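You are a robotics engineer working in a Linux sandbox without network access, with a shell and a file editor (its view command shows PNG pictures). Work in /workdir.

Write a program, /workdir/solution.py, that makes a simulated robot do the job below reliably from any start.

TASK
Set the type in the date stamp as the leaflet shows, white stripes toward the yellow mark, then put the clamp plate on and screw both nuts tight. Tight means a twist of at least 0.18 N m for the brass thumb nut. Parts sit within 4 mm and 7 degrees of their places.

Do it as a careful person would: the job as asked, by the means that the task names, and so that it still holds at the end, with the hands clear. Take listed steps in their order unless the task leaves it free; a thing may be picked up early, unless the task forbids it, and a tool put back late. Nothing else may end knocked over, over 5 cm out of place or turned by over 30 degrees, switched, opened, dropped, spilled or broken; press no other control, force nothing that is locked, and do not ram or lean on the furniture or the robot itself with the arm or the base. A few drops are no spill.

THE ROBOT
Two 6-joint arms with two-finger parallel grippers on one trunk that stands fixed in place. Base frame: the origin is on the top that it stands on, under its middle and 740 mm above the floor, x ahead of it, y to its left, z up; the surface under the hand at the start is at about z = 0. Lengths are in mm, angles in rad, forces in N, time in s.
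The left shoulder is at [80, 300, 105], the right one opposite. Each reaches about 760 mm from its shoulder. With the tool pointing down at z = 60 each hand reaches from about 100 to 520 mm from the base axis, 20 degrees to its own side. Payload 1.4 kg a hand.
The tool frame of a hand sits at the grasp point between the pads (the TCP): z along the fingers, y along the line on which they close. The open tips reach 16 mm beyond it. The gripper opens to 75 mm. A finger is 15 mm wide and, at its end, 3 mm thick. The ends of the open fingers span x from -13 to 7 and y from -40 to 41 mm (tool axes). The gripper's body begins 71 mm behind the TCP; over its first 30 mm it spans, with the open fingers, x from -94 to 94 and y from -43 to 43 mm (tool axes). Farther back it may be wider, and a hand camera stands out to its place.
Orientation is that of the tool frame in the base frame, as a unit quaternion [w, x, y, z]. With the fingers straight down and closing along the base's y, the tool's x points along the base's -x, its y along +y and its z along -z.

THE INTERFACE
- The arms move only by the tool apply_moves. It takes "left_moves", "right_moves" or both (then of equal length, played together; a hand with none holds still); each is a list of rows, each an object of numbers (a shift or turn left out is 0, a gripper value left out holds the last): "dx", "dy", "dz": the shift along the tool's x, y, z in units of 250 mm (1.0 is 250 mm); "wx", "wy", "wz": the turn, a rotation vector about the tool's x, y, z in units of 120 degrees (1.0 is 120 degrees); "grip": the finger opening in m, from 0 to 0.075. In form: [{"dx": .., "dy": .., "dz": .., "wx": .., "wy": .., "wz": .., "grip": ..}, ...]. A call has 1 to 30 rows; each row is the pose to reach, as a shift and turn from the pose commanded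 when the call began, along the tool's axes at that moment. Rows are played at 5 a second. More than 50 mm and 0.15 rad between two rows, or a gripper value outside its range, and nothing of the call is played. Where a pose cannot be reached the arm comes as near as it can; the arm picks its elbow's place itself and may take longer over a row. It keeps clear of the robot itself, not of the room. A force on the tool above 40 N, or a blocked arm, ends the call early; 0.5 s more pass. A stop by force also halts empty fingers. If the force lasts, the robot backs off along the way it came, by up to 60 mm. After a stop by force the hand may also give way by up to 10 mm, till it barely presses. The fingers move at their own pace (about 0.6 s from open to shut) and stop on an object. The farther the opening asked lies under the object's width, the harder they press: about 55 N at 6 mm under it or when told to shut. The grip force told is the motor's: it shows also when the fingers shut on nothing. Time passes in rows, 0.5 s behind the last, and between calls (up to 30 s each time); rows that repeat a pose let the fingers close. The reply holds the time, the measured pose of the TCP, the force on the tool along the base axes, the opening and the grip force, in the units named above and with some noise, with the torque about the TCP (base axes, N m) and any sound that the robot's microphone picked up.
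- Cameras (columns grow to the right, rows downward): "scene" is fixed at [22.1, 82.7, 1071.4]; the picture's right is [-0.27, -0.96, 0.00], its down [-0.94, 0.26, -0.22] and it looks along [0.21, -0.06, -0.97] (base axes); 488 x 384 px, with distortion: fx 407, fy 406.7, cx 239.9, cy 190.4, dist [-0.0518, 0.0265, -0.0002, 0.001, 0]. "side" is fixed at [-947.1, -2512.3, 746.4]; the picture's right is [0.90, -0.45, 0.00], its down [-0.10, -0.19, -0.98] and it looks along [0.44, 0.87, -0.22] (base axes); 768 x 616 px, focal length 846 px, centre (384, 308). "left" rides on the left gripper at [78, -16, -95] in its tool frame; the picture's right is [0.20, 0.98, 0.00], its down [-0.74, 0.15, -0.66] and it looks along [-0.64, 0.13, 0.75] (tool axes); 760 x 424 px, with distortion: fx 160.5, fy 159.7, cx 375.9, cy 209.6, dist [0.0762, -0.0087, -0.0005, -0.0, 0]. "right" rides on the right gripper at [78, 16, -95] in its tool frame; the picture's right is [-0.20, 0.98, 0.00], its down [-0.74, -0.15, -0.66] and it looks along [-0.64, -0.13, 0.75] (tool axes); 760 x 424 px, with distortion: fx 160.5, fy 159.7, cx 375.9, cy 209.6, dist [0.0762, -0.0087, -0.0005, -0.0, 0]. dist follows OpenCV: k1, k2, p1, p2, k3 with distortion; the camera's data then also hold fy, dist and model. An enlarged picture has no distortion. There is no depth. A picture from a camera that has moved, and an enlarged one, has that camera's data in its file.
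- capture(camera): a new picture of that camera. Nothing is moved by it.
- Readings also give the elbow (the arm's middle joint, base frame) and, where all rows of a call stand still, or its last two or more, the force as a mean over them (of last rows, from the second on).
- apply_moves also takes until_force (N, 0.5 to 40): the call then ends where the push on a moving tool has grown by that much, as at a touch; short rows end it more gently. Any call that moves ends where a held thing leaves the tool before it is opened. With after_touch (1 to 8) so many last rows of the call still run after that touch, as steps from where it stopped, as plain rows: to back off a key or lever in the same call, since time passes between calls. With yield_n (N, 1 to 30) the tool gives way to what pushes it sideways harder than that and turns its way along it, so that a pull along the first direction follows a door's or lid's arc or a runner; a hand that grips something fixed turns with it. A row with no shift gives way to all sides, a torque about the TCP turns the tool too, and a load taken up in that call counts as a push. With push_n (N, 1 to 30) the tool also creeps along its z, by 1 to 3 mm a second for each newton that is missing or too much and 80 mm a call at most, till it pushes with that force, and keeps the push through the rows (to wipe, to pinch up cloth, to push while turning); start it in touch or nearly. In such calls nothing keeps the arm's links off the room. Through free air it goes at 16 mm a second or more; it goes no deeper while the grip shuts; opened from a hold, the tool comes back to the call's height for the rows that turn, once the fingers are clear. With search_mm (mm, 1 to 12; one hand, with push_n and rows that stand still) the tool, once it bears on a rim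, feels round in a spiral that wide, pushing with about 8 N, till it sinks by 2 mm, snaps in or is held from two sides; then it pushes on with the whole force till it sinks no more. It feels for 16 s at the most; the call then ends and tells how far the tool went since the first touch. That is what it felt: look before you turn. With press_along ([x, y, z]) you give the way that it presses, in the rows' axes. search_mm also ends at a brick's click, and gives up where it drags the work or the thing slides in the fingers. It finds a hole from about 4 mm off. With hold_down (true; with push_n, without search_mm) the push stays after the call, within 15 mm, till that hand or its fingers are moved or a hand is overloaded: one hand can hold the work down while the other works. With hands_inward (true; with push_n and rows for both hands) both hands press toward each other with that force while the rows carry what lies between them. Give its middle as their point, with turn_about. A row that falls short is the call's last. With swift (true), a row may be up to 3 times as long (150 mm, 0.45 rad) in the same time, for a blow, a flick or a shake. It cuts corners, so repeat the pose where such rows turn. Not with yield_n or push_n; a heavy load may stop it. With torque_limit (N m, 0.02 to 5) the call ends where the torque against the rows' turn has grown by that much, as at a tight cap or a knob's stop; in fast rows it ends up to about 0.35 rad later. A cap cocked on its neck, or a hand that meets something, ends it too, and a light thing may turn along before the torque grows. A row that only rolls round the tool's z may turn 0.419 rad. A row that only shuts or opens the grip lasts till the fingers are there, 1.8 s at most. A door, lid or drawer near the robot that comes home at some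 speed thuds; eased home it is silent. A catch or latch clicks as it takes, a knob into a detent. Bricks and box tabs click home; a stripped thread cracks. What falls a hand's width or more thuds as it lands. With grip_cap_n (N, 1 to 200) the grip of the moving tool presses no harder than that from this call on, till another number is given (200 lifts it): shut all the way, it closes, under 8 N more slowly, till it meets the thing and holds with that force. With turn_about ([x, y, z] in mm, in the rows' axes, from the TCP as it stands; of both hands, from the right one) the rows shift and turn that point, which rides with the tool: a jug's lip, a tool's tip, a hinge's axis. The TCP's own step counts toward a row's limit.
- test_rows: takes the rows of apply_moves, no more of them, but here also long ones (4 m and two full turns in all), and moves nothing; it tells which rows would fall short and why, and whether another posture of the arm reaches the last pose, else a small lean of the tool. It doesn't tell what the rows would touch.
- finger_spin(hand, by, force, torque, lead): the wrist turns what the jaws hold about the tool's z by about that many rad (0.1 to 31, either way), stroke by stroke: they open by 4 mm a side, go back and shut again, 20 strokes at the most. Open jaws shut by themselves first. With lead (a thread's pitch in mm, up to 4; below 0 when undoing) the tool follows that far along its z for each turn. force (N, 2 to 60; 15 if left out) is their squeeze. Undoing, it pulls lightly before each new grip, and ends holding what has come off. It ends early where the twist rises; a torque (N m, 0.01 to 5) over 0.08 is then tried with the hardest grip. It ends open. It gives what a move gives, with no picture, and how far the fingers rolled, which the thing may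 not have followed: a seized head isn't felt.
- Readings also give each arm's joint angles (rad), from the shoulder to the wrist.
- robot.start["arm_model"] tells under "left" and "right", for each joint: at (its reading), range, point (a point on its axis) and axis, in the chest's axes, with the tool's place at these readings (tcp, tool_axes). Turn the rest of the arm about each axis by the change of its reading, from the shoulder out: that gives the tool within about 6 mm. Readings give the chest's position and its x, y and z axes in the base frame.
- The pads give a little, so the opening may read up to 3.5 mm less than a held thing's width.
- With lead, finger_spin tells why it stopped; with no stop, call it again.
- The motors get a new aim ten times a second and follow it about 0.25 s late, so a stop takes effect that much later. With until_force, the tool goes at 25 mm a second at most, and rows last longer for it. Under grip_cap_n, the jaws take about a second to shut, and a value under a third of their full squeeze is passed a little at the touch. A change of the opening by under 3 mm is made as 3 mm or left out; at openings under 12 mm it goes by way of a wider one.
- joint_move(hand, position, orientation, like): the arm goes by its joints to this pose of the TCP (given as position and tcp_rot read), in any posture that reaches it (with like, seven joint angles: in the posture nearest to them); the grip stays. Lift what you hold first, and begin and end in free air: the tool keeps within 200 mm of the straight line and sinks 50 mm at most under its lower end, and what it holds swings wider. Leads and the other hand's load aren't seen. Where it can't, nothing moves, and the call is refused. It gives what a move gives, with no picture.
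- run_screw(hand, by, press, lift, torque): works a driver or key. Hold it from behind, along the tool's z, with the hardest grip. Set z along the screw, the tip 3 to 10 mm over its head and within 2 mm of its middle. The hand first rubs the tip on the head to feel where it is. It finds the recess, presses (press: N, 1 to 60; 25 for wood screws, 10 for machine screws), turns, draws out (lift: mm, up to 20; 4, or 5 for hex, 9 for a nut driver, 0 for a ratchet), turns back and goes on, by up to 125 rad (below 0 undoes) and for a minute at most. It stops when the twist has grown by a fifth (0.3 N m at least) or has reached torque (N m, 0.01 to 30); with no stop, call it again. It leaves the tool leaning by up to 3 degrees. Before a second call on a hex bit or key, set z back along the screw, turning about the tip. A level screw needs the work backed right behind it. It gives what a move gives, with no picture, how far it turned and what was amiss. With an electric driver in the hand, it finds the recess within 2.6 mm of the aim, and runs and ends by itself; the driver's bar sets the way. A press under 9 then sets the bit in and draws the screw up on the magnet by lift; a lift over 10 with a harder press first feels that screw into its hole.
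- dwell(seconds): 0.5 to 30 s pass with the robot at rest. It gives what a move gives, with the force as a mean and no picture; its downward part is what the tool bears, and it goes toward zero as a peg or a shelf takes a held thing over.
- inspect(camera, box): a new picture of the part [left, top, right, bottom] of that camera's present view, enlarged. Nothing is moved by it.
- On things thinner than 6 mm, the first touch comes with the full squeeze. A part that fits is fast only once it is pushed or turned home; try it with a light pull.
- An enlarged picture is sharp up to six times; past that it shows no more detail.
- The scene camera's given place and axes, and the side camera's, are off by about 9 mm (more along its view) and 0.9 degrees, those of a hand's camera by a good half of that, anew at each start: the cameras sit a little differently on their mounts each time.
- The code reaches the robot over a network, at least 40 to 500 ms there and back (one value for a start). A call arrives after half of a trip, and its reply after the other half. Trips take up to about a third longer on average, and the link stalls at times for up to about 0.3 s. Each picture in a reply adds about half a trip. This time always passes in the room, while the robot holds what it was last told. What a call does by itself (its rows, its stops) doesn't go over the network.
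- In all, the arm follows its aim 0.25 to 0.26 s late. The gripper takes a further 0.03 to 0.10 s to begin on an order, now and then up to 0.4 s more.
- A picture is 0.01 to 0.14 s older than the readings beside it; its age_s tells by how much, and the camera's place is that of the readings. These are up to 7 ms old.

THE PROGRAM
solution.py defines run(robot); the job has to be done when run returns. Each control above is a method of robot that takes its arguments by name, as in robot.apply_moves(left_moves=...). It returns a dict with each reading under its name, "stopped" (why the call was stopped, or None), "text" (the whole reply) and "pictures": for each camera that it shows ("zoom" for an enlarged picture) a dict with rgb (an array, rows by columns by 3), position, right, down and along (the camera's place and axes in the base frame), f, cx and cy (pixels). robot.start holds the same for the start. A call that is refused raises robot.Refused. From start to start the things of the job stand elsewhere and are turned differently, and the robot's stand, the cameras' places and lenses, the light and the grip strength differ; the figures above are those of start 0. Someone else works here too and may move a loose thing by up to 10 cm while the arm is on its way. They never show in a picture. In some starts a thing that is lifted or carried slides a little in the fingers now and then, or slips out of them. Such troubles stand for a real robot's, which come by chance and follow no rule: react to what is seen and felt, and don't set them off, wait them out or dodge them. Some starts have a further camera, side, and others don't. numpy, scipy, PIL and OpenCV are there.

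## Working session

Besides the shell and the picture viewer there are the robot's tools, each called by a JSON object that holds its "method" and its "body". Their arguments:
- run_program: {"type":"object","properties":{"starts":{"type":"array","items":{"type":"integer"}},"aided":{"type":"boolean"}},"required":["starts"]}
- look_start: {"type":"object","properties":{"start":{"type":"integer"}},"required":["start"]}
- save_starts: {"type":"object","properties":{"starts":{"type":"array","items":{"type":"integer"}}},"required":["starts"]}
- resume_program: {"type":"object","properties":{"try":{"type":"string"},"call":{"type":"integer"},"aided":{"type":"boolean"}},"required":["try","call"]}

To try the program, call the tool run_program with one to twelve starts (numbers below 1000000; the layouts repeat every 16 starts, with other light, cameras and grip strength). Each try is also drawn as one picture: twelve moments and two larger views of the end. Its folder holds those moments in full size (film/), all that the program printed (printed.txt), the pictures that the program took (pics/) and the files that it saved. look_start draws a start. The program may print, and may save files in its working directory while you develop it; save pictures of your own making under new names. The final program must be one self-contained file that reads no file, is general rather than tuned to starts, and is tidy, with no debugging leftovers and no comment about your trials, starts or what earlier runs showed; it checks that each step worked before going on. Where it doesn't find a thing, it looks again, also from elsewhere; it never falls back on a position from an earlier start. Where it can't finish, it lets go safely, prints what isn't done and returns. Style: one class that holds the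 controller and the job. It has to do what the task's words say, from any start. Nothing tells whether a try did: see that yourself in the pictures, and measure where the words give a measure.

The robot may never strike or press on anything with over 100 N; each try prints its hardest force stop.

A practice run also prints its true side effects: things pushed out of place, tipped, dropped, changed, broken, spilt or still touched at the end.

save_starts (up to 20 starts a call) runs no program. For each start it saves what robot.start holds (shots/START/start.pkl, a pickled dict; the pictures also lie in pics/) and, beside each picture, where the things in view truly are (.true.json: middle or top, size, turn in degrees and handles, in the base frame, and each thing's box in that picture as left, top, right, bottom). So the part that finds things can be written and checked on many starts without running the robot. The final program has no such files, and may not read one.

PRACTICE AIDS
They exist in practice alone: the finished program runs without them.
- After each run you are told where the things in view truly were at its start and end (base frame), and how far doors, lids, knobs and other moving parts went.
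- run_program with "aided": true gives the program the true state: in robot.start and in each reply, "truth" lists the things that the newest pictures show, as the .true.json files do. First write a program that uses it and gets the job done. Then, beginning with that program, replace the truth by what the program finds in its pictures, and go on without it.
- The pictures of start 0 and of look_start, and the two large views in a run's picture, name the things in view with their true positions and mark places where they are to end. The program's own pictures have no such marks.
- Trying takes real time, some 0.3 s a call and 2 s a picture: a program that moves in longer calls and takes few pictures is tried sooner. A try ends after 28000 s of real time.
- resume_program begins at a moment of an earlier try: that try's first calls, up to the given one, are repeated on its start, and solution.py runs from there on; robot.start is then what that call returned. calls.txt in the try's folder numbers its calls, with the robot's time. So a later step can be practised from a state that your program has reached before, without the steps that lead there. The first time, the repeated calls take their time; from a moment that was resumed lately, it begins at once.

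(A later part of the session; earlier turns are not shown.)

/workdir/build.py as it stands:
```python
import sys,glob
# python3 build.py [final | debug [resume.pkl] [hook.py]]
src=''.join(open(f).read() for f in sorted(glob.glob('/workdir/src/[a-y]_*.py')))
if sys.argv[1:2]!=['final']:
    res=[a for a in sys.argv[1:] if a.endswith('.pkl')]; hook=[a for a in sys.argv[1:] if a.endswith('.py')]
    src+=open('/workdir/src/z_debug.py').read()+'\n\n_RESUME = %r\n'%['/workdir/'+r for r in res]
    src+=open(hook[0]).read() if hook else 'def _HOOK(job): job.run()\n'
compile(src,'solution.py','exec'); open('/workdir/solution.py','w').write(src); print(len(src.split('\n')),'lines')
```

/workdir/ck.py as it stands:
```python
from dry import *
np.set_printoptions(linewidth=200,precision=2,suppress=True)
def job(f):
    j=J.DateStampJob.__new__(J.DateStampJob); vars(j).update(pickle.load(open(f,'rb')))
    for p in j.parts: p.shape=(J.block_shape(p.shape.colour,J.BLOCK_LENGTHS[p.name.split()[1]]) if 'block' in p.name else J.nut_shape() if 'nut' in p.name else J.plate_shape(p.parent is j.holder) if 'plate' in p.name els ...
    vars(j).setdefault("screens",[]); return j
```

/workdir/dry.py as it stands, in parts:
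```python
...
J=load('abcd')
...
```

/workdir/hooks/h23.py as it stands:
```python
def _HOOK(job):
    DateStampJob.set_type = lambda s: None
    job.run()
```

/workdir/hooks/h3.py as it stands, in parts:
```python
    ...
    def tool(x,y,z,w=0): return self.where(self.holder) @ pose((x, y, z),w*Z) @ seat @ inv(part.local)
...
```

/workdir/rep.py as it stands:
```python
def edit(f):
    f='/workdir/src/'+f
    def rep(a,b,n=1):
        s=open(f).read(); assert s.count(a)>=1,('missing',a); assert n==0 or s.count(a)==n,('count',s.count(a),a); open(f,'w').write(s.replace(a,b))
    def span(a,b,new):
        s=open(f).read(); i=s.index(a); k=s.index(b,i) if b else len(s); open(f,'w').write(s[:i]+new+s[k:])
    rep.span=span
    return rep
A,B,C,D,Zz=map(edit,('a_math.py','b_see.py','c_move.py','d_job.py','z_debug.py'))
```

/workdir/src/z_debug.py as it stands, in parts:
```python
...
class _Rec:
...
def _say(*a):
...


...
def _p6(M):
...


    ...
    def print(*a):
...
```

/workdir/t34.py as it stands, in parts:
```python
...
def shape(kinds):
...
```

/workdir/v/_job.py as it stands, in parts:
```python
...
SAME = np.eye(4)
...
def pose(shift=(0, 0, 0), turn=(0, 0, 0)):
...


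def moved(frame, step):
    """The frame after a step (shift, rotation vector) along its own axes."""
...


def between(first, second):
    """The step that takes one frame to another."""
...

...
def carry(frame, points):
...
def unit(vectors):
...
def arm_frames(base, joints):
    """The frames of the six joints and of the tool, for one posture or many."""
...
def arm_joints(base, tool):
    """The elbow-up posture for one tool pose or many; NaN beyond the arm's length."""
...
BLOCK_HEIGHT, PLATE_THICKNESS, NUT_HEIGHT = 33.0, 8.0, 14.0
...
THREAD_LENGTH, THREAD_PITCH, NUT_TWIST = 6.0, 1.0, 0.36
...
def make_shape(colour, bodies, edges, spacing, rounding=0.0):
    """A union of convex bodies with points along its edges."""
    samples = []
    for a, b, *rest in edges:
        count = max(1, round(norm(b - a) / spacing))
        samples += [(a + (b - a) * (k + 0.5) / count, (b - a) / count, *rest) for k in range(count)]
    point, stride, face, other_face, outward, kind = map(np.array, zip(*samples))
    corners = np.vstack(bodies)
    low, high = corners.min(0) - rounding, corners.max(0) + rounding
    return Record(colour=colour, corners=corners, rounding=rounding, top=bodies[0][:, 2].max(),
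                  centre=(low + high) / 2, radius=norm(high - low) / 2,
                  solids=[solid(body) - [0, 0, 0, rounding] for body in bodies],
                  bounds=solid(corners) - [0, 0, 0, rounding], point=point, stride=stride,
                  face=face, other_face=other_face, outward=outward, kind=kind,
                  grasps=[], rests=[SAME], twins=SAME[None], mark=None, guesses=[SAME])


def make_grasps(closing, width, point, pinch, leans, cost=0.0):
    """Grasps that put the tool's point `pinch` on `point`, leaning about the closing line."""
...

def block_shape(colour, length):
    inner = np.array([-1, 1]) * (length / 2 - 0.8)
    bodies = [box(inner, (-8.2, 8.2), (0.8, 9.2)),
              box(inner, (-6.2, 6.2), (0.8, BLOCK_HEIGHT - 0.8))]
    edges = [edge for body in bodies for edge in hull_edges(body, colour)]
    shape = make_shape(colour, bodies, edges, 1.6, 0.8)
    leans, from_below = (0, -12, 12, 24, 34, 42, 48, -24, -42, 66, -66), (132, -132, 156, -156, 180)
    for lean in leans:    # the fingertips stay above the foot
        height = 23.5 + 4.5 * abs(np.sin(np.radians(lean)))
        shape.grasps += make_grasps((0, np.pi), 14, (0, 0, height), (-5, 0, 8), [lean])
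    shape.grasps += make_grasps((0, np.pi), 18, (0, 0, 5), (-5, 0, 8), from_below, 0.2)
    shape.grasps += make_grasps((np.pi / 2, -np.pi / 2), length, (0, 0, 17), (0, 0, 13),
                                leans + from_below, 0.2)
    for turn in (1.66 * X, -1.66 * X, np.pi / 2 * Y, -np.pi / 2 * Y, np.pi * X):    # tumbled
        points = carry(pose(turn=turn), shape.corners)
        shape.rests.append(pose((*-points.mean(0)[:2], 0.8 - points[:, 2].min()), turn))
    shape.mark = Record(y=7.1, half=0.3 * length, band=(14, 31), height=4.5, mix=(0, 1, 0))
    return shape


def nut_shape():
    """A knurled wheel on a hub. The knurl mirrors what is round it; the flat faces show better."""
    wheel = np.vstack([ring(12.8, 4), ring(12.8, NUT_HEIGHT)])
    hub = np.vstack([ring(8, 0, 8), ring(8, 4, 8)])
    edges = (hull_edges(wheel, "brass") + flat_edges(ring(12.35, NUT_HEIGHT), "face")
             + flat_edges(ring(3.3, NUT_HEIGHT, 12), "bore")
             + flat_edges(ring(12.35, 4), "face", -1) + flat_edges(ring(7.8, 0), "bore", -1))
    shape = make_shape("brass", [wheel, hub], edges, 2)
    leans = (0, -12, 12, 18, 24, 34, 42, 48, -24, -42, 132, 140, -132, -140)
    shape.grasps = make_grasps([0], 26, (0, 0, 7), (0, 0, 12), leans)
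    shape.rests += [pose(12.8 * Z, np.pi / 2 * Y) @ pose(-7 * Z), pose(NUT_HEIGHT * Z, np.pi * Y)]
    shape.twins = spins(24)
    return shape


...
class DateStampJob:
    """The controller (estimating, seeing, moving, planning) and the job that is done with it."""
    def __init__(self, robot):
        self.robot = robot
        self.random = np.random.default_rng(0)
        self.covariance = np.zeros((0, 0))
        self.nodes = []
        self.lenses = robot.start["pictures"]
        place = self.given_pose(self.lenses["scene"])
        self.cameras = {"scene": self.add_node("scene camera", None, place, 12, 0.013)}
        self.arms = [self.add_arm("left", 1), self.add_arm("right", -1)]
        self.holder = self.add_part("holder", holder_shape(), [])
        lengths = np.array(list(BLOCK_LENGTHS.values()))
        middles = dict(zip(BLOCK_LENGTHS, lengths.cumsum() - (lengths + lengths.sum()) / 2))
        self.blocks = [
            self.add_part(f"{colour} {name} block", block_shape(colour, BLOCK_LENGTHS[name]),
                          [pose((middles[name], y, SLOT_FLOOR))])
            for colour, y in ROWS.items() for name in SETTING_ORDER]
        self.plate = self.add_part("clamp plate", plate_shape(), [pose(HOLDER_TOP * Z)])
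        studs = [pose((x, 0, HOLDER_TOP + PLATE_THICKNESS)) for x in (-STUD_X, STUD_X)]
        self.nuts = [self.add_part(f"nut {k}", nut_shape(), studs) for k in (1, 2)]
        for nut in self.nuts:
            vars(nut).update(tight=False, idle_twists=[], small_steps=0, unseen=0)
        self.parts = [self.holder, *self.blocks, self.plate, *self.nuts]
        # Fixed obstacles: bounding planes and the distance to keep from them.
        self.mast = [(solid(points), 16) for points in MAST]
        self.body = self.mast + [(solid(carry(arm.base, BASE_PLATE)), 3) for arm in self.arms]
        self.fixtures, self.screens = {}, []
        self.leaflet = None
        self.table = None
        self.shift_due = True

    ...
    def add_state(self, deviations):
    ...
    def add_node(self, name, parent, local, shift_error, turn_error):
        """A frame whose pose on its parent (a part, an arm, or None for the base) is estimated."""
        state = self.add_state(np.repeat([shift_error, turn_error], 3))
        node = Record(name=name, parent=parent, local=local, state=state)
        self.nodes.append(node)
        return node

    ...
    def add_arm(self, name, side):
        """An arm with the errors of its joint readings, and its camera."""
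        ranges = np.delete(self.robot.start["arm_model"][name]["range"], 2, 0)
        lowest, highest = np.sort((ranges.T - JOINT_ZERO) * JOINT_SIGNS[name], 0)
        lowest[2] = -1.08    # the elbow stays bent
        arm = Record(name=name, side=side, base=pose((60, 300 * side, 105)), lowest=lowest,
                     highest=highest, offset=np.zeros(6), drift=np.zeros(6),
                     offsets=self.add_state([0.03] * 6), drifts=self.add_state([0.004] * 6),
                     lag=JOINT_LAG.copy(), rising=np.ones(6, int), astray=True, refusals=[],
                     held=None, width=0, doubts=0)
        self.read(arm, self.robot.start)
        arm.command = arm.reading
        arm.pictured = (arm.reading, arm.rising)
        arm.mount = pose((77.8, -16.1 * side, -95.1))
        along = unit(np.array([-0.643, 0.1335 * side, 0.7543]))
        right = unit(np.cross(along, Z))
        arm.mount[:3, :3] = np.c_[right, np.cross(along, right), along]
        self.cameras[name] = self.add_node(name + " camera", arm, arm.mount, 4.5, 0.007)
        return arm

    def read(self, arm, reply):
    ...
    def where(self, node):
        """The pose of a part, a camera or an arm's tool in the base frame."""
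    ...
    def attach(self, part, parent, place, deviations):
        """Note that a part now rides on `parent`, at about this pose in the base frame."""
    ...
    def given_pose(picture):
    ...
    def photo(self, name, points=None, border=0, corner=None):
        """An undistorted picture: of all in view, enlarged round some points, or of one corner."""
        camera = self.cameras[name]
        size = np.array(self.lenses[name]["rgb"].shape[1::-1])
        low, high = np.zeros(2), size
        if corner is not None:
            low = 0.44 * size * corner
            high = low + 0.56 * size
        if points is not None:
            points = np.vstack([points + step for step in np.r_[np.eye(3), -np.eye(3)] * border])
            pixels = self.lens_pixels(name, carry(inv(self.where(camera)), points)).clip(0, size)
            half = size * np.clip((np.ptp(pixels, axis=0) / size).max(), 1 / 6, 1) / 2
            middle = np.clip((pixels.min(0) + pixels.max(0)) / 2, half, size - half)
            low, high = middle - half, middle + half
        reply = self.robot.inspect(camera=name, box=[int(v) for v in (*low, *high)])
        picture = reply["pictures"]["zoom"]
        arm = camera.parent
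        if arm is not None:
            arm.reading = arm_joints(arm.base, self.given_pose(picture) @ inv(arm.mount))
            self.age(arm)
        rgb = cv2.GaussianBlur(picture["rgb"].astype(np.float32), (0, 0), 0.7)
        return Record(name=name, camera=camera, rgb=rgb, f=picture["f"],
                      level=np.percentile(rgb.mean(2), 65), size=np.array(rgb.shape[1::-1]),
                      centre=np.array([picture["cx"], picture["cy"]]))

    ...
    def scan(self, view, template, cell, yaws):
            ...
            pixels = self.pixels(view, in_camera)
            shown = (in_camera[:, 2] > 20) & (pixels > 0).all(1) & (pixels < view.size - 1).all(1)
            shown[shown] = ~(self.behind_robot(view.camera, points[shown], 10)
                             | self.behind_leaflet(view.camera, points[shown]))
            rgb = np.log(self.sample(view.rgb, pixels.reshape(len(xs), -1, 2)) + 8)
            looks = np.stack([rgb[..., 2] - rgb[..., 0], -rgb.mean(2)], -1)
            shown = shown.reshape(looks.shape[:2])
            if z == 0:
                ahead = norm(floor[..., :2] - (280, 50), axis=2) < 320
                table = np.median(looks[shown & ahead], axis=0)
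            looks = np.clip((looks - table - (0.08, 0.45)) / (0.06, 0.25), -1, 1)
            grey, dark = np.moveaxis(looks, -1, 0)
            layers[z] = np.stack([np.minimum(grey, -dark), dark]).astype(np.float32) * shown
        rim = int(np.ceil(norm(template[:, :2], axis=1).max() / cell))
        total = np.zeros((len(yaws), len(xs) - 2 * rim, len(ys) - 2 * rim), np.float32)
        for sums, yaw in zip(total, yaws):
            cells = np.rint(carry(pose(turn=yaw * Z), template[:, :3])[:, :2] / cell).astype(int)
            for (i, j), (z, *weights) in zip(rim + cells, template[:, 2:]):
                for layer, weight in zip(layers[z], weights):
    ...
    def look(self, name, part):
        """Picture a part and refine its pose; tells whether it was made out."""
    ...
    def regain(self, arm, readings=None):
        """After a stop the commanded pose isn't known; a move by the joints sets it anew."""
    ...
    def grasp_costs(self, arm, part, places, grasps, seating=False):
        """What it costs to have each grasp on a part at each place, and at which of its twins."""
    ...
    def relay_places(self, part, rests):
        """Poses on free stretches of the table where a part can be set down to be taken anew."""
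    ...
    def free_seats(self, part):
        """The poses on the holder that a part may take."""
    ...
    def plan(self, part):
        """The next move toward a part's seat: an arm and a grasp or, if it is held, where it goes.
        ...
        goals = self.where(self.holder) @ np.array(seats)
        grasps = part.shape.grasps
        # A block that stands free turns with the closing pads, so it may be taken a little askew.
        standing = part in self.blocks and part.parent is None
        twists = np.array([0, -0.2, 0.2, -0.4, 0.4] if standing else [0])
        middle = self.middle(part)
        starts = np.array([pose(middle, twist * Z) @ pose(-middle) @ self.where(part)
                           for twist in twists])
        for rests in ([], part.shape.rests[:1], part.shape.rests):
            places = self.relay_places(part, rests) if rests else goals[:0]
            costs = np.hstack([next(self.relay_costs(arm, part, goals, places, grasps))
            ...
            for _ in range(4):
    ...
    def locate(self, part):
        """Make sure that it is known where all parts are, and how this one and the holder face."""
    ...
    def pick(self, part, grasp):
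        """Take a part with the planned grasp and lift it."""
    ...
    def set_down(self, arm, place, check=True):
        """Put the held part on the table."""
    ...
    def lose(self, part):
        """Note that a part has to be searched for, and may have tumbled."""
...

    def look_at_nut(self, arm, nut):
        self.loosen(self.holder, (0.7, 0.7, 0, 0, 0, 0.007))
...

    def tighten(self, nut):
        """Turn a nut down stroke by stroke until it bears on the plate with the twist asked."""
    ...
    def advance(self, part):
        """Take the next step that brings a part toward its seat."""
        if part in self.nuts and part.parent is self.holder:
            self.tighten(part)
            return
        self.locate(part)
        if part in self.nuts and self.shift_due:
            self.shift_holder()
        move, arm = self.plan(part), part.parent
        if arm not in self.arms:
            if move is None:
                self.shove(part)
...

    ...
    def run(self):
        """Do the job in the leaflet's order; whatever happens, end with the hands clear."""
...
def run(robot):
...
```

```bash
cd /workdir && cp -r src snap/src_061b && cat > e1.py <<'EOF'
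from rep import *
A('''def block_shape(colour, length):''','''def resting(shape, turn):
    """The pose in which a shape that is turned like this touches the table, over the origin."""
    points = carry(pose(turn=turn), shape.corners)
    return pose((*-points.mean(0)[:2], shape.rounding - points[:, 2].min()), turn)


def block_shape(colour, length):''')
A.span('''    for turn in (1.66 * X, -1.66 * X''','''    shape.mark = Record(y=7.1''','''    tumbles = (1.66 * X, -1.66 * X, np.pi / 2 * Y, -np.pi / 2 * Y, np.pi * X)
    shape.rests = shape.landings = [SAME] + [resting(shape, turn) for turn in tumbles]
''')
A('''    leans = (0, -12, 12, 18, 24, 34, 42, 48, -24, -42, 132, 140, -132, -140)
''','''    leans = (0, -12, 12, 18, 24, 34, 42, 48, -24, -42, 132, 140)
''')
A('''    shape.rests += [pose(12.8 * Z, np.pi / 2 * Y) @ pose(-7 * Z), pose(NUT_HEIGHT * Z, np.pi * Y)]
''','''    shape.rests += [resting(shape, np.pi / 2 * Y), resting(shape, np.pi * Y)]
    # No grasp turns it by a full right angle, so it is let go a little tilted and tips the rest.
    shape.landings += [resting(shape, np.radians(tilt) * Y) for tilt in (14, 96)]
''')
A('''                  grasps=[], rests=[SAME], twins=SAME[None], mark=None, guesses=[SAME])''',
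'''                  grasps=[], rests=[SAME], landings=[SAME], twins=SAME[None], mark=None,
                  guesses=[SAME])''')
C('''        for rests in ([], part.shape.rests[:1], part.shape.rests):''','''        for rests in ([], [SAME], part.shape.landings):''')
B('''        arm.mount = pose((77.8, -16.1 * side, -95.1))
        along = unit(np.array([-0.643, 0.1335 * side, 0.7543]))
        right = unit(np.cross(along, Z))
        arm.mount[:3, :3] = np.c_[right, np.cross(along, right), along]
        self.cameras[name] = self.add_node(name + " camera", arm, arm.mount, 4.5, 0.007)
''','''        arm.mount = inv(self.where(arm)) @ self.given_pose(self.lenses[name])
        self.cameras[name] = self.add_node(name + " camera", arm, arm.mount, (4, 4, 6.5), 0.007)
''')
B('''        state = self.add_state(np.repeat([shift_error, turn_error], 3))''','''        state = self.add_state(np.r_[shift_error * np.ones(3), turn_error * np.ones(3)])''')
B('''        if arm is not None:
            arm.reading = arm_joints(arm.base, self.given_pose(picture) @ inv(arm.mount))
''','''        if arm is not None:    # the arm may have crept on since its last reading
            given = self.given_pose(picture)
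            mount = inv(arm_frames(arm.base, arm.reading)[-1]) @ given
            arm.mount = moved(arm.mount, 0.05 * between(arm.mount, mount))
            arm.reading = arm_joints(arm.base, given @ inv(arm.mount))
''')
B('''            vars(nut).update(tight=False, idle_twists=[], small_steps=0, unseen=0)''','''            vars(nut).update(tight=False, idle_twists=[0.1], small_steps=0, unseen=0)''')
B('''                ahead = norm(floor[..., :2] - (280, 50), axis=2) < 320
                table = np.median(looks[shown & ahead], axis=0)
''','''                ahead = shown & (norm(floor[..., :2] - (280, 50), axis=2) < 320)
                table = np.median(looks[ahead if ahead.any() else ~ahead], axis=0)
''')
D('''        if part in self.nuts and part.parent is self.holder:
            self.tighten(part)
            return
        self.locate(part)
        if part in self.nuts and self.shift_due:
''','''        self.locate(part)
        if part in self.nuts and self.on_stud(part):
            self.tighten(part)
            return
        if part in self.nuts and self.shift_due:
''')
D('''    def look_at_nut(self, arm, nut):''','''    def on_stud(self, nut):
        """Whether a nut is on a stud; one that was lost from sight may turn up there again."""
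        for seat in self.free_seats(nut) * (nut.parent is None):
            miss = self.miss(nut, seat)
            if norm(miss[:2]) < 6 and miss[2] > -6 and self.where(nut)[2, 2] > 0.9:
                seat = pose(np.clip(miss[2], 0, THREAD_LENGTH) * Z) @ seat
                self.attach(nut, self.holder, self.where(self.holder) @ seat, (1, 1, 3, 0, 0, 0))
        return nut.parent is self.holder

    def look_at_nut(self, arm, nut):''')
EOF
python3 e1.py && python3 build.py && cat dry.py | head -30; cat > u1.py <<'EOF'
from ck import *
from numpy.linalg import inv, norm
j=job('runs/061_start172/ck_429.pkl')
nut=j.nuts[1]
nut.parent=None; nut.failures=[]
for name,rest in zip(('up','edge','down','14','96'),nut.shape.rests+nut.shape.landings[1:]):
    places=j.relay_places(nut,[rest])
    print(name,len(places))
    for arm in j.arms[:1]:
        c,t=j.grasp_costs(arm,nut,places,nut.shape.grasps)
        print(arm.name,np.isfinite(c).sum(0), c.min(0))
for rest in nut.shape.rests:
    nut.local=J.pose((225,245,0))@rest
    p=j.plan(nut); print(p and (p.arm.name, p.tool.round(2)))
EOF
time python3 u1.py
```

```text
2352 lines
from off import *
from scipy.spatial.transform import Rotation
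J=load('abcd')
class Kin:
    class Refused(Exception): pass
    def __init__(s,start): s.start=start; s.r={k:v for k,v in start.items() if k!='pictures'}; s.r['text']=''; s.r['stopped']=None; s.t=0; s.cmd={}
    def put(s,h,M):
        s.cmd[h]=M; s.r[h+'_position']=M[:3,3]; s.r[h+'_tcp_rot']=np.roll(Rotation.from_matrix(M[:3,:3]).as_quat(),1)
    def joint_move(s,hand,position,orientation,like):
        M=J.pose(position); M[:3,:3]=Rotation.from_quat(np.roll(orientation,-1)).as_matrix(); s.put(hand,M); s.t+=1; return s.r
    def apply_moves(s,left_moves=None,right_moves=None,**k):
        h='left' if left_moves else 'right'; rows=left_moves or right_moves; M0=s.cmd[h]; last=M0
        for r in rows:
            M=J.moved(M0,np.array([r[a] for a in('dx','dy','dz','wx','wy','wz')])*np.repeat([250,np.radians(120)],3)); d=J.between(last,M); last=M
            assert np.linalg.norm(d[:3])<50 and np.linalg.norm(d[3:])<.15,d
            if 'grip' in r: s.r[h+'_finger_gap']=r['grip']*1000 or s.width
        s.put(h,M); s.t+=.7+.2*len(rows); return s.r
def make(i):
    s=pickle.load(open(f'shots/{i}/start.pkl','rb')); R=Kin(s); j=J.DateStampJob(R); tr=truth(i); nuts=iter(j.nuts)
    for a in j.arms: a.lag*=0
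    for t in tr:
        M=J.pose(t['centre'][:2]+[0],np.radians(t['yaw'])*J.Z); n=t['name']
        if 'leaflet' in n: j.leaflet=J.Record(score=1,seen=np.linalg.inv(j.where(j.cameras['scene']))@M); continue
        p=next(nuts) if 'nut' in n else j.holder if 'holder' in n else [p for p in j.parts if p.name==n][0]
        j.attach(p,None,M,[1]*6); p.facing=2
    for p in j.parts:
        if not p.known: print('  (not in truth)',p.name); j.attach(p,None,J.pose((300,100,0)),[1]*6); p.facing=2
    j.map_room(); j.look=j.follow_holder=j.fills=j.read_mark=lambda *a:True; j.settle=lambda *a:None; j.check_hold=lambda a:None; j.close_up=lambda *a:None
    tn=j.turn_nut; gl=j.glide
    def turn(arm,nut,tools,press): tn(arm,nut,tools,press); j.moves.append('%s%d/%d'%(arm.name[0],len(tools),np.degrees(np.arccos(-tools[0][2,2].clip(-1,1))))); nut.local[2,3]=38 if nut.parent is j.holder else nut.local[2,3]; j.pull=nut.parent is not j.holder; R.width=26; return True
up 108
left [108 108 108 108 108 108   0   0 108 108   0   0] [0.34 0.41 0.44 0.51 0.6  0.79  inf  inf 0.56 0.89  inf  inf]
edge 108
left [ 0  0  0  0  0  0 42 46  0  0  0  0] [ inf  inf  inf  inf  inf  inf 0.73 0.57  inf  inf  inf  inf]
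down 108
left [  0   0   0   0   0   0   0   0   0   0 108 108] [ inf  inf  inf  inf  inf  inf  inf  inf  inf  inf 1.11 0.85]
14 108
left [ 99 104 104 107  99  91  70  60 107  79   0   0] [0.32 0.25 0.25 0.26 0.3  0.41 0.53 0.64 0.29 0.5   inf  inf]
96 108
left [ 0  0  0  0  0  0  0 44  0  0 33  0] [ inf  inf  inf  inf  inf  inf  inf 0.71  inf  inf 0.46  inf]
('left', array([[-0.94, -0.26,  0.2 , -2.41],
       [-0.25,  0.97,  0.05, -0.65],
       [-0.21,  0.  , -0.98, 18.74],
       [ 0.  ,  0.  ,  0.  ,  1.  ]]))
None
('right', array([[ 0.17,  0.97, -0.19,  2.31],
       [-0.65,  0.26,  0.72, -8.61],
       [ 0.74,  0.  ,  0.67, -1.03],
       [ 0.  ,  0.  ,  0.  ,  1.  ]]))
real	0m15.740s
user	0m21.124s
sys	0m4.257s
```

```bash
cd /workdir && cat > e1.py <<'EOF'
from rep import *
A('''    leans = (0, -12, 12, 18, 24, 34, 42, 48, -24, -42, 132, 140)
''','''    leans = (0, -12, 12, 18, 24, 34, 42, 48, -24, -42, 132, 140, -132)
''')
A('''for tilt in (14, 96)]''','''for tilt in (14, 96, 166)]''')
EOF
python3 e1.py && python3 build.py && cat > u1.py <<'EOF'
from ck import *
from numpy.linalg import inv, norm
import time
j=job('runs/061_start172/ck_429.pkl')
nut=j.nuts[1]
nut.parent=None; nut.failures=[]
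for xy in [(225,245),(430,0),(120,60)]:
  for k,rest in [(0,nut.shape.rests[2])]+[(k,nut.shape.rests[1]) for k in range(8)]:
    nut.local=J.pose((*xy,0),k*np.pi/4*J.Z)@rest
    t=time.time(); p=j.plan(nut); print(xy,k,p and (p.arm.name, np.degrees(np.arccos(-p.tool[2,2])).round()), round(time.time()-t,1))
EOF
time python3 u1.py
```

```text
2352 lines
(225, 245) 0 ('right', np.float64(132.0)) 6.1
(225, 245) 0 None 5.9
(225, 245) 1 ('left', np.float64(132.0)) 5.9
(225, 245) 2 ('left', np.float64(48.0)) 6.1
(225, 245) 3 ('right', np.float64(132.0)) 5.6
(225, 245) 4 None 5.9
(225, 245) 5 ('right', np.float64(42.0)) 1.6
(225, 245) 6 ('right', np.float64(42.0)) 1.7
(225, 245) 7 ('right', np.float64(42.0)) 1.8
(430, 0) 0 None 6.1
(430, 0) 0 None 6.1
(430, 0) 1 None 6.1
(430, 0) 2 None 6.1
(430, 0) 3 None 6.3
(430, 0) 4 None 6.3
(430, 0) 5 None 6.3
(430, 0) 6 None 6.1
(430, 0) 7 None 5.9
(120, 60) 0 ('right', np.float64(132.0)) 6.9
(120, 60) 0 None 6.8
(120, 60) 1 ('left', np.float64(48.0)) 6.8
(120, 60) 2 ('left', np.float64(48.0)) 6.4
(120, 60) 3 ('left', np.float64(48.0)) 6.6
(120, 60) 4 None 6.7
(120, 60) 5 ('left', np.float64(132.0)) 6.7
(120, 60) 6 ('right', np.float64(48.0)) 1.9
(120, 60) 7 ('right', np.float64(42.0)) 1.8
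real	2m26.555s
user	3m10.568s
sys	0m37.723s
```

```bash
cd /workdir && python3 build.py debug runs/061_start172/ck_429.pkl hooks/h23.py; cat tr.sh; ls hooks; cat mk40.sh
```

```text
2354 lines
#!/bin/bash
# tr.sh run [from [to]] : compact trace
awk -v a=${2:-0} -v b=${3:-99999} '$1+0>=a && $1+0<=b' runs/$1/trace.txt | grep -v "\[.stops so far[^]]*N.\]$\|^  File\|^    \S\|^ *[~^]\| END " | sed -E -e 's/follow (.)[a-z]* /\1 /' -e 's/mrad.*gap/gap/' -e 's/ +/ /g' -e 's/ block//' | cut -c1-${W:-170}
h1.py
h2.py
h20.py
h21.py
h22.py
h23.py
h24.py
h3.py
h30.py
h4.py
h40.py
h5.py
h6.py
h7.py
h8.py
python3 build.py debug runs/046_start136/ck_363.pkl runs/046_start130/ck_290.pkl runs/046_start133/ck_309.pkl runs/046_start143/ck_289.pkl hooks/h40.py; sed -i 's/for attempt in range(32):/for attempt in range(9):/' solution.py
```

{"method": "resume_program", "body": {"try": "061_start172", "call": 429}}

```text
start 172: the program ran to its end; ended at 979 s after 162 calls; force stops 0; side effects: none; picture: runs/063_start172/film.png
truly, at the start (base frame, mm): type holder middle [116.0, -144.0, 24.0], turned 172.0 degrees; red word block middle [150.0, -6.0, 17.0], turned 123.0 degrees; red day block middle [168.0, -221.0, 17.0], turned 119.0 degrees; red month block middle [135.0, 120.0, 17.0], turned 163.0 degrees; red year block middle [235.0, -321.0, 17.0], turned -62.0 degrees; blue word block middle [345.0, -209.0, 17.0], turned -148.0 degrees; blue day block middle [316.0, 261.0, 17.0], turned -150.0 degrees; blue month block middle [203.0, 108.0, 17.0], turned 71.0 degrees; blue year block middle [228.0, 457.0, 17.0], turned -54.0 degrees; clamp plate middle [281.0, 87.0, 4.0], turned 82.0 degrees; brass thumb nut middle [390.0, 326.0, 7.0], turned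 -111.0 degrees; brass thumb nut middle [284.0, -128.0, 7.0], turned 15.0 degrees; date stamp leaflet middle [529.0, 50.0, 133.0], turned -90.0 degrees
truly, at the end (base frame, mm): type holder middle [116.0, -146.0, 24.0], turned 172.0 degrees; red word block middle [72.0, -156.0, 37.0], turned 172.0 degrees; red day block middle [105.0, -160.0, 37.0], turned 172.0 degrees; red month block middle [128.0, -163.0, 37.0], turned 172.0 degrees; red year block middle [160.0, -167.0, 37.0], turned 172.0 degrees; blue word block middle [76.0, -126.0, 37.0], turned 172.0 degrees; blue day block middle [108.0, -130.0, 37.0], turned 172.0 degrees; blue month block middle [132.0, -133.0, 37.0], turned 172.0 degrees; blue year block middle [163.0, -138.0, 37.0], turned 172.0 degrees; clamp plate middle [114.0, -146.0, 34.0], turned -8.0 degrees; brass thumb nut middle [12.0, -132.0, 45.0], turned 110.0 degrees; brass thumb nut middle [219.0, -159.0, 45.0], turned -164.0 degrees; date stamp leaflet middle [529.0, 50.0, 133.0], turned -90.0 degrees
The type is set and both nuts are tight.
sim 979 s, wall 584 s, 162 calls
```

```bash
cd /workdir && W=170 ./tr.sh 063_start172 | grep -E "PRINT|plan|identify|> (pick|set_down|shove|start_nut|tighten)|REPLY|look .* nut" | head -70
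```

```text
 0 p0 0.0 plan nut 2 ('left', array([ -2.5, 0. , 18.7, 0. , 168. , 0. ]), 26)
 0 p0 0.0 > pick nut 2
 3 p1 652.1 identify brass [402. 311. 12.] nut 2 [408.3 314. 0.1 -0. 0. -0. ] 0
 3 p1 652.1 look left nut 2 True [408.3 314. 0.1 -0. 0. -0. ] facing 0
 5 p2 654.0 identify brass [405. 313. 12.] nut 2 [408.3 313.9 0.2 -0. 0. -0. ] 0
 5 p2 654.0 look left nut 2 True [408.3 313.9 0.2 -0. 0. -0. ] facing 0
 12 p3 662.2 plan nut 2 {'seated': np.True_, 'place': array([104., 0., 38., 0., 0., 75.])}
 12 p3 662.2 > start_nut left
 33 p9 693.9 look left nut 2 True [103.9 0.1 43.6 -0. -0. 81.9] facing 0
 33 p9 693.9 > tighten nut 2
 38 p11 701.0 look left nut 2 True [103.7 0.1 43.8 0. -0. 81.9] facing 0
 44 p12 714.3 look left nut 2 True [103.7 0.1 43.6 -0. -0. 81.9] facing 0
 49 p13 726.4 look left nut 2 True [103.7 0.1 43.4 -0. -0. 81.9] facing 0
 54 p14 737.2 look left nut 2 True [103.7 0.1 43.2 -0. -0. 81.9] facing 0
 59 p15 748.5 look left nut 2 True [103.7 0.1 42.9 -0. -0. 81.9] facing 0
 64 p16 760.7 look left nut 2 True [103.7 0.1 42.6 -0. -0. 81.9] facing 0
 69 p17 772.8 look left nut 2 True [103.7 0.1 42.4 -0. -0. 81.9] facing 0
 74 p18 784.6 look left nut 2 True [103.7 0.1 42.2 -0. -0. 81.9] facing 0
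 79 p19 796.7 look left nut 2 True [103.7 0.1 41.9 -0. -0. 81.9] facing 0
 84 p20 809.6 look left nut 2 True [103.7 0.1 41.7 -0. -0. 81.9] facing 0
 89 p21 821.9 look left nut 2 True [103.7 0.1 41.4 -0. -0. 81.9] facing 0
 94 p22 832.5 look left nut 2 True [103.7 0.1 41.1 -0. -0. 81.9] facing 0
 99 p23 844.1 look left nut 2 True [103.7 0.1 40.9 -0. -0. 81.9] facing 0
 104 p24 854.9 look left nut 2 True [103.7 0.1 40.7 -0. -0. 81.9] facing 0
 109 p25 865.5 look left nut 2 True [103.7 0.1 40.4 -0. -0. 81.9] facing 0
 114 p26 877.0 look left nut 2 True [103.7 0.1 40.1 -0. -0. 81.9] facing 0
 119 p27 889.3 look left nut 2 True [103.7 0.1 39.9 -0. -0. 81.9] facing 0
 124 p28 901.8 look left nut 2 True [103.7 0.1 39.6 -0. -0. 81.9] facing 0
 129 p29 914.1 look left nut 2 True [103.7 0.1 39.4 -0. -0. 81.9] facing 0
 134 p30 925.5 look left nut 2 True [103.7 0.1 39.1 -0. -0. 81.9] facing 0
 139 p31 938.2 look left nut 2 True [103.7 0.1 38.9 -0. -0. 81.9] facing 0
 144 p32 950.4 look left nut 2 True [103.7 0.1 38.7 -0. -0. 81.9] facing 0
 146 p32 956.8 REPLY apply_moves ['stopped in row 10 (left hand): the torque grew by the amount asked; the commanded pose is now the measured one']
 159 p34 968.6 look left nut 2 True [103.7 0.1 38.3 -0. -0. 81.9] facing 0
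 162 p34 979.0 PRINT The type is set and both nuts are tight.
```

```bash
cd /workdir && cat > hooks/h50.py <<'EOF'
def _HOOK(job):
    DateStampJob.set_type = lambda s: None
    for arm in job.arms:
        job.read(arm, job.robot.start); arm.astray = True; arm.command = arm.reading; job.regain(arm)
    job.lose(job.nuts[1]); job.run()
EOF
python3 build.py debug runs/061_start172/ck_429.pkl hooks/h50.py
```

```text
2356 lines
```

{"method": "resume_program", "body": {"try": "061_start172", "call": 444}}

```text
start 172: the program ran to its end; ended at 820 s after 141 calls; force stops 0; side effects: stamp nut0 is still touched; picture: runs/064_start172/film.png
truly, at the start (base frame, mm): type holder middle [116.0, -144.0, 24.0], turned 172.0 degrees; red word block middle [150.0, -6.0, 17.0], turned 123.0 degrees; red day block middle [168.0, -221.0, 17.0], turned 119.0 degrees; red month block middle [135.0, 120.0, 17.0], turned 163.0 degrees; red year block middle [235.0, -321.0, 17.0], turned -62.0 degrees; blue word block middle [345.0, -209.0, 17.0], turned -148.0 degrees; blue day block middle [316.0, 261.0, 17.0], turned -150.0 degrees; blue month block middle [203.0, 108.0, 17.0], turned 71.0 degrees; blue year block middle [228.0, 457.0, 17.0], turned -54.0 degrees; clamp plate middle [281.0, 87.0, 4.0], turned 82.0 degrees; brass thumb nut middle [390.0, 326.0, 7.0], turned -111.0 degrees; brass thumb nut middle [284.0, -128.0, 7.0], turned 15.0 degrees; date stamp leaflet middle [529.0, 50.0, 133.0], turned -90.0 degrees
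truly, at the end (base frame, mm): type holder middle [116.0, -145.0, 24.0], turned 172.0 degrees; red word block middle [73.0, -154.0, 37.0], turned 172.0 degrees; red day block middle [105.0, -158.0, 37.0], turned 172.0 degrees; red month block middle [128.0, -162.0, 37.0], turned 172.0 degrees; red year block middle [160.0, -166.0, 37.0], turned 172.0 degrees; blue word block middle [77.0, -124.0, 37.0], turned 172.0 degrees; blue day block middle [109.0, -129.0, 37.0], turned 172.0 degrees; blue month block middle [132.0, -132.0, 37.0], turned 172.0 degrees; blue year block middle [164.0, -137.0, 37.0], turned 172.0 degrees; clamp plate middle [114.0, -145.0, 34.0], turned -8.0 degrees; brass thumb nut middle [267.0, 309.0, 169.0], turned -109.0 degrees; brass thumb nut middle [219.0, -159.0, 45.0], turned -165.0 degrees; date stamp leaflet middle [529.0, 50.0, 133.0], turned -90.0 degrees
Giving up: not found: nut 2.
Not done: nut 2.
sim 820 s, wall 289 s, 141 calls
```

```bash
cd /workdir && sed -n 425,450p runs/061_start172/calls.txt | cut -c1-150; W=150 ./tr.sh 064_start172 | head -20
```

```text
425 641.0 s apply_moves
426 642.0 s joint_move
427 643.6 s apply_moves
428 643.9 s inspect
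429 644.4 s inspect
430 650.2 s apply_moves
431 652.1 s apply_moves
432 652.4 s inspect
433 654.0 s apply_moves
434 654.3 s inspect
435 655.7 s apply_moves
436 656.9 s apply_moves
437 658.3 s apply_moves
438 659.5 s apply_moves
439 660.7 s apply_moves
440 662.1 s apply_moves
441 662.4 s inspect
442 664.8 s apply_moves
443 669.1 s apply_moves
444 670.1 s joint_move
445 670.4 s inspect
446 670.8 s inspect
447 671.2 s inspect
448 671.7 s inspect
449 672.1 s inspect
450 674.9 s apply_moves
 0 p0 0.0 RESUMED /workdir/runs/061_start172/ck_429.pkl
 2 p0 674.0 INSTALL clamp plate call 431 offsets [array([-1.8, -0.1, -0.5, -2.5, -0.7, -0.2]), array([-2.8, 0.1, 0.3, 2.6, -0.1, 0.2])]
 2 p0 674.0 miss clamp plate [ 0.68 0.26 0.18 0.07 -0.05 -0.05]
 2 p0 674.0 INSTALL nut 1 call 431 offsets [array([-1.8, -0.1, -0.5, -2.5, -0.7, -0.2]), array([-2.8, 0.1, 0.3, 2.6, -0.1, 0.2])]
 2 p0 674.0 INSTALL nut 2 call 431 offsets [array([-1.8, -0.1, -0.5, -2.5, -0.7, -0.2]), array([-2.8, 0.1, 0.3, 2.6, -0.1, 0.2])]
 2 p0 674.0 > search
 2 p0 674.0 > discover scene
 7 p5 674.0 > park left 0
 8 p5 678.8 l [272.6 302.1 179.7] err [-1.2 2.1 0.2] gap 24.6 F [2.1, -1.4, 1.7] M 0.12
 8 p5 678.8 > park right 0
 9 p5 680.8 r [ 270.6 -304.2 180.5] err [-3.2 -4.2 0.9] gap 38.2 F [1.4, 0.4, -0.1] M 0.09
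 9 p5 680.8 > discover scene
 14 p10 680.8 > park left 1.1
 15 p10 685.6 l [161.7 115.4 177.1] err [-4.7 0.9 -2.5] gap 24.6 F [0.6, 1.6, -3.5] M -0.06
 15 p10 685.6 > park right -0.5
 16 p10 687.0 r [ 262.5 -364.5 178.4] err [-1.7 -1.3 -1.2] gap 38.2 F [-0.9, 0.2, 0.8] M 0.05
 16 p10 687.0 > discover scene
 21 p15 687.0 > discover left
 23 p17 687.0 identify brass [ 111. -112. 12.] None None None
 23 p17 687.0 > discover right
```

```bash
cd /workdir && cat > hooks/h51.py <<'EOF'
def _HOOK(job):
    DateStampJob.set_type = lambda s: None
    nut = job.nuts[1]
    def G(lean): return make_grasps([0], 26, (0, 0, 7), (0, 0, 12), [lean])
    def relay(lean, tilt, nxt):
        opts = [(job.grasp_costs(arm, nut, job.where(nut)[None], G(lean)), arm) for arm in job.arms]
        (c, t), arm = min(opts, key=lambda o: o[0][0].min())
        _say('RELAY', lean, c, arm.name)
        job.pick(nut, Record(arm=arm, width=26, tool=nut.shape.twins[t[0, 0]] @ G(lean)[0].tool))
        places = job.relay_places(nut, [resting(nut.shape, np.radians(tilt) * Y)])
        costs, twins = job.grasp_costs(arm, nut, places, [Record(tool=inv(nut.local), width=arm.gap, cost=0)])
        if nxt: costs = costs + np.min([job.grasp_costs(a, nut, places, G(nxt))[0] for a in job.arms], 0)
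        best = costs.argmin(); _say('RELAY place', costs.min())
        job.set_down(arm, places[best] @ nut.shape.twins[twins[best, 0]])
        job.lose(nut); job.locate(nut); _say('RELAY found', _p6(nut.local))
    relay(-42, 80, -132)
    relay(-132, 166, None)
    job.run()
EOF
python3 build.py debug runs/061_start172/ck_429.pkl hooks/h51.py
```

```text
2369 lines
```

{"method": "resume_program", "body": {"try": "061_start172", "call": 429}}

```text
start 172: the program ran to its end; ended at 856 s after 138 calls; force stops 0; side effects: none; picture: runs/065_start172/film.png
truly, at the start (base frame, mm): type holder middle [116.0, -144.0, 24.0], turned 172.0 degrees; red word block middle [150.0, -6.0, 17.0], turned 123.0 degrees; red day block middle [168.0, -221.0, 17.0], turned 119.0 degrees; red month block middle [135.0, 120.0, 17.0], turned 163.0 degrees; red year block middle [235.0, -321.0, 17.0], turned -62.0 degrees; blue word block middle [345.0, -209.0, 17.0], turned -148.0 degrees; blue day block middle [316.0, 261.0, 17.0], turned -150.0 degrees; blue month block middle [203.0, 108.0, 17.0], turned 71.0 degrees; blue year block middle [228.0, 457.0, 17.0], turned -54.0 degrees; clamp plate middle [281.0, 87.0, 4.0], turned 82.0 degrees; brass thumb nut middle [390.0, 326.0, 7.0], turned -111.0 degrees; brass thumb nut middle [284.0, -128.0, 7.0], turned 15.0 degrees; date stamp leaflet middle [529.0, 50.0, 133.0], turned -90.0 degrees
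truly, at the end (base frame, mm): type holder middle [116.0, -145.0, 24.0], turned 172.0 degrees; red word block middle [73.0, -154.0, 37.0], turned 172.0 degrees; red day block middle [105.0, -158.0, 37.0], turned 172.0 degrees; red month block middle [128.0, -162.0, 37.0], turned 172.0 degrees; red year block middle [160.0, -166.0, 37.0], turned 172.0 degrees; blue word block middle [77.0, -124.0, 37.0], turned 172.0 degrees; blue day block middle [109.0, -129.0, 37.0], turned 172.0 degrees; blue month block middle [132.0, -132.0, 37.0], turned 172.0 degrees; blue year block middle [164.0, -137.0, 37.0], turned 172.0 degrees; clamp plate middle [114.0, -145.0, 34.0], turned -8.0 degrees; brass thumb nut middle [296.0, -9.0, 7.0], turned 89.0 degrees; brass thumb nut middle [219.0, -159.0, 45.0], turned -165.0 degrees; date stamp leaflet middle [529.0, 50.0, 133.0], turned -90.0 degrees
Trouble: the stud isn't where it should be.
Trouble: the stud isn't where it should be.
Trouble: the stud isn't where it should be.
Trouble: the stud isn't where it should be.
Trouble: the stud isn't where it should be.
Trouble: the stud isn't where it should be.
Trouble: the stud isn't where it should be.
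Trouble: the stud isn't where it should be.
Trouble: the stud isn't where it should be.
Giving up: the nut 2 isn't in its place.
Not done: nut 2.
sim 856 s, wall 351 s, 138 calls
```

```bash
cd /workdir && W=170 ./tr.sh 065_start172 | grep -E "RELAY|PRINT|plan|identify|> (pick|set_down|shove|start_nut|tighten)|REPLY|look |stud|holder|hold " | head -90
```

```text
 0 p0 0.0 RELAY -42 [[0.89]] left
 0 p0 0.0 > pick nut 2
 3 p1 650.2 identify brass [396. 302. 12.] nut 2 [408.1 314.2 0.1 0. 0. -0. ] 0
 3 p1 650.2 look left nut 2 True [408.1 314.2 0.1 0. 0. -0. ] facing 0
 5 p2 651.9 identify brass [396. 302. 12.] nut 2 [407.9 314.2 0.2 0. 0. -0. ] 0
 5 p2 651.9 look left nut 2 True [407.9 314.2 0.2 0. 0. -0. ] facing 0
 11 p3 658.6 hold [ -4.7 -4.9 17.1 -53.7 129.6 20.7]
 11 p3 658.6 RELAY place 1.8820079985017166
 11 p3 658.6 > set_down left
 13 p4 663.2 hold [ -4.8 -5.1 17.1 -53.5 129.1 20.9]
 37 p21 680.6 identify brass [ 112. -114. 12.] None None None
 38 p22 680.6 identify brass [181. 75. 12.] nut 2 [178.8 68.1 12.8 -72.5 53.8 13.2] 0
 38 p22 680.6 RELAY found [178.8 68.1 12.8 -72.5 53.8 13.2]
 38 p22 680.6 RELAY -132 [[0.58]] right
 38 p22 680.6 > pick nut 2
 41 p23 690.4 identify brass [190. 89. 12.] None None None
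 41 p23 690.4 look right nut 2 True [178.3 67.7 12.9 -72.4 53.9 13. ] facing 0
 43 p24 692.2 identify brass [185. 76. 12.] None None None
 43 p24 692.2 look right nut 2 True [178.5 67.8 12.9 -72.5 53.9 13.1] facing 0
 50 p25 700.0 hold [ -7.8 -8. 0.4 -18.8 45.7 42.3]
 50 p25 700.0 RELAY place 0.5116192298584595
 50 p25 700.0 > set_down right
 52 p26 705.1 hold [ -8. -8. -0.7 -18.9 45.8 42.2]
 64 p33 718.4 identify brass [300. -80. 12.] nut 2 [ 302.4 -80. 14. -178.5 -22.9 -0.1] 0
 64 p33 718.4 RELAY found [ 302.4 -80. 14. -178.5 -22.9 -0.1]
 64 p33 718.4 plan nut 2 ('left', array([ 6.3, -6.3, -1. , -18.8, -45.4, -42.3]), 26)
 64 p33 718.4 > pick nut 2
 66 p34 730.5 identify brass [307. -69. 12.] nut 2 [ 302.4 -80.2 14.1 -178.4 -22.9 -0. ] 0
 66 p34 730.5 look left nut 2 True [ 302.4 -80.2 14.1 -178.4 -22.9 -0. ] facing 0
 68 p35 732.5 identify brass [315. -53. 12.] nut 2 [ 302.4 -80.2 14.1 -178.4 -22.9 0. ] 0
 68 p35 732.5 look left nut 2 True [ 302.4 -80.2 14.1 -178.4 -22.9 0. ] facing 0
 74 p36 739.9 hold [ 6.3 -6.2 -1.8 -20.3 -48.9 -41.7]
 74 p36 739.9 plan nut 2 {'seated': np.False_, 'place': array([ 83.8, 73.6, 14.2, -100.6, 77.2, -113.2])}
 74 p36 739.9 > set_down left
 77 p37 754.9 hold [ 6.2 -6.1 -1.7 -20.4 -49. -41.7]
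 81 p37 760.7 plan nut 2 ('right', array([ 6.3, -6.3, 15. , -51.3, -123.7, -22.8]), 26)
 81 p37 760.7 > pick nut 2
 85 p38 777.1 identify brass [79. 83. 12.] None None None
 85 p38 777.1 look right nut 2 True [ 83.7 74.1 14.3 -100.7 76.7 -113. ] facing 0
 87 p39 778.9 identify brass [90. 71. 12.] None None None
 87 p39 778.9 look right nut 2 True [ 83.7 74.2 14.3 -100.7 76.7 -113. ] facing 0
 93 p40 785.6 hold [ 5.3 -5.7 15.3 -51.8 -123.4 -23.3]
 93 p40 785.6 plan nut 2 {'seated': np.True_, 'place': array([104., 0., 38., 0., 0., 90.])}
 93 p40 785.6 > start_nut right
 96 p41 795.9 holder right True [ 113.4 -145.2 0.4 0.2 -0.4 169. ]
 97 p42 795.9 hold [ 5.4 -5.7 15.8 -52. -124. -23. ]
 98 p43 795.9 fit stud right None
 98 p43 795.9 fit stud right None
 98 p43 795.9 fit stud right None
 98 p43 795.9 fit stud right None
 98 p43 795.9 fit stud right None
 98 p43 795.9 fit stud right None
 98 p43 795.9 fit stud right None
 98 p43 795.9 look right stud False [104. 0. 0. 0. 0. 0.] facing 0
 98 p43 795.9 PRINT Trouble: the stud isn't where it should be.
 98 p43 795.9 plan nut 2 {'seated': np.True_, 'place': array([104., 0., 38., 0., 0., 75.])}
 98 p43 795.9 > start_nut right
 100 p44 800.7 holder right True [ 113.1 -145.1 0.4 0.2 -0.4 169.1]
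 101 p45 800.7 hold [ 5.4 -5.7 16.1 -52.2 -124.5 -22.8]
 102 p46 800.7 fit stud right None
 102 p46 800.7 fit stud right None
 102 p46 800.7 fit stud right None
 102 p46 800.7 fit stud right None
 102 p46 800.7 fit stud right None
 102 p46 800.7 fit stud right None
 102 p46 800.7 fit stud right None
 102 p46 800.7 look right stud False [104. 0. 0. 0. 0. 0.] facing 0
 102 p46 800.7 PRINT Trouble: the stud isn't where it should be.
 102 p46 800.7 plan nut 2 {'seated': np.True_, 'place': array([104., 0., 38., 0., 0., 105.])}
 102 p46 800.7 > start_nut right
 104 p47 805.4 holder right True [ 113.2 -145.3 0.4 0.2 -0.4 169. ]
 105 p48 805.4 hold [ 5.4 -5.7 16.3 -52.4 -124.8 -22.7]
 106 p49 805.4 fit stud right None
 106 p49 805.4 fit stud right None
 106 p49 805.4 fit stud right None
 106 p49 805.4 fit stud right None
 106 p49 805.4 fit stud right None
 106 p49 805.4 fit stud right None
 106 p49 805.4 fit stud right None
 106 p49 805.4 look right stud False [104. 0. 0. 0. 0. 0.] facing 0
 106 p49 805.4 PRINT Trouble: the stud isn't where it should be.
 106 p49 805.4 plan nut 2 {'seated': np.True_, 'place': array([104., 0., 38., 0., 0., 60.])}
 106 p49 805.4 > start_nut right
 108 p50 810.3 holder right True [ 113.2 -145. 0.4 0.2 -0.4 169. ]
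 109 p51 810.3 hold [ 5.4 -5.7 16.5 -52.5 -125.1 -22.5]
 110 p52 810.3 fit stud right None
 110 p52 810.3 fit stud right None
 110 p52 810.3 fit stud right None
 110 p52 810.3 fit stud right None
 110 p52 810.3 fit stud right None
```

```bash
cd /workdir && cat > e1.py <<'EOF'
from rep import *
C('''        for rests in ([], [SAME], part.shape.landings):''','''        for rests, bound in (([], 2.4), ([SAME], 6), (part.shape.landings, np.inf)):''')
C('''            if total[best] < (np.inf if rests else 2.4):''','''            if total[best] < bound:''')
D('''        if not self.look(arm.name, stud):
            raise RuntimeError("the stud isn't where it should be")
''','''        # If the stud doesn't show from any side, the plate's pose and the feel have to do.
        if not self.look(arm.name, stud) and len(nut.failures) < 3:
            raise RuntimeError("the stud isn't seen where it should be")
''')
EOF
python3 e1.py && python3 build.py debug runs/061_start172/ck_429.pkl hooks/h51.py
```

```text
2370 lines
```

{"method": "resume_program", "body": {"try": "061_start172", "call": 429}}

```text
start 172: the program ran to its end; ended at 685 s after 38 calls; force stops 0; side effects: none; picture: runs/066_start172/film.png
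truly, at the start (base frame, mm): type holder middle [116.0, -144.0, 24.0], turned 172.0 degrees; red word block middle [150.0, -6.0, 17.0], turned 123.0 degrees; red day block middle [168.0, -221.0, 17.0], turned 119.0 degrees; red month block middle [135.0, 120.0, 17.0], turned 163.0 degrees; red year block middle [235.0, -321.0, 17.0], turned -62.0 degrees; blue word block middle [345.0, -209.0, 17.0], turned -148.0 degrees; blue day block middle [316.0, 261.0, 17.0], turned -150.0 degrees; blue month block middle [203.0, 108.0, 17.0], turned 71.0 degrees; blue year block middle [228.0, 457.0, 17.0], turned -54.0 degrees; clamp plate middle [281.0, 87.0, 4.0], turned 82.0 degrees; brass thumb nut middle [390.0, 326.0, 7.0], turned -111.0 degrees; brass thumb nut middle [284.0, -128.0, 7.0], turned 15.0 degrees; date stamp leaflet middle [529.0, 50.0, 133.0], turned -90.0 degrees
truly, at the end (base frame, mm): type holder middle [116.0, -145.0, 24.0], turned 172.0 degrees; red word block middle [73.0, -154.0, 37.0], turned 172.0 degrees; red day block middle [105.0, -158.0, 37.0], turned 172.0 degrees; red month block middle [128.0, -162.0, 37.0], turned 172.0 degrees; red year block middle [160.0, -166.0, 37.0], turned 172.0 degrees; blue word block middle [77.0, -124.0, 37.0], turned 172.0 degrees; blue day block middle [109.0, -129.0, 37.0], turned 172.0 degrees; blue month block middle [132.0, -132.0, 37.0], turned 172.0 degrees; blue year block middle [164.0, -137.0, 37.0], turned 172.0 degrees; clamp plate middle [114.0, -145.0, 34.0], turned -8.0 degrees; brass thumb nut middle [146.0, 97.0, 13.0], turned 149.0 degrees; brass thumb nut middle [219.0, -159.0, 45.0], turned -165.0 degrees; date stamp leaflet middle [529.0, 50.0, 133.0], turned -90.0 degrees
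in _HOOK
    relay(-132, 166, None)
    ~~~~~^^^^^^^^^^^^^^^^^
  File "solution.py", line 2360, in relay
    job.pick(nut, Record(arm=arm, width=26, tool=nut.shape.twins[t[0, 0]] @ G(lean)[0].tool))
    ~~~~~~~~^^^^^^^^^^^^^^^^^^^^^^^^^^^^^^^^^^^^^^^^^^^^^^^^^^^^^^^^^^^^^^^^^^^^^^^^^^^^^^^^^
  File "solution.py", line 2280, in f
    r = orig(self, *a, **k)
  File "solution.py", line 1640, in pick
    goal = self.reach(arm, target)
  File "solution.py", line 1307, in reach
    raise RuntimeError(f"a pose is out of the {arm.name} arm's reach")
RuntimeError: a pose is out of the left arm's reach

sim 681 s, wall 53 s, 38 calls
```

```bash
cd /workdir && tail -2 runs/066_start172/calls.txt; python3 build.py debug runs/061_start172/ck_429.pkl hooks/h50.py
```

```text
466 683.9 s inspect
467 684.4 s inspect
2357 lines
```

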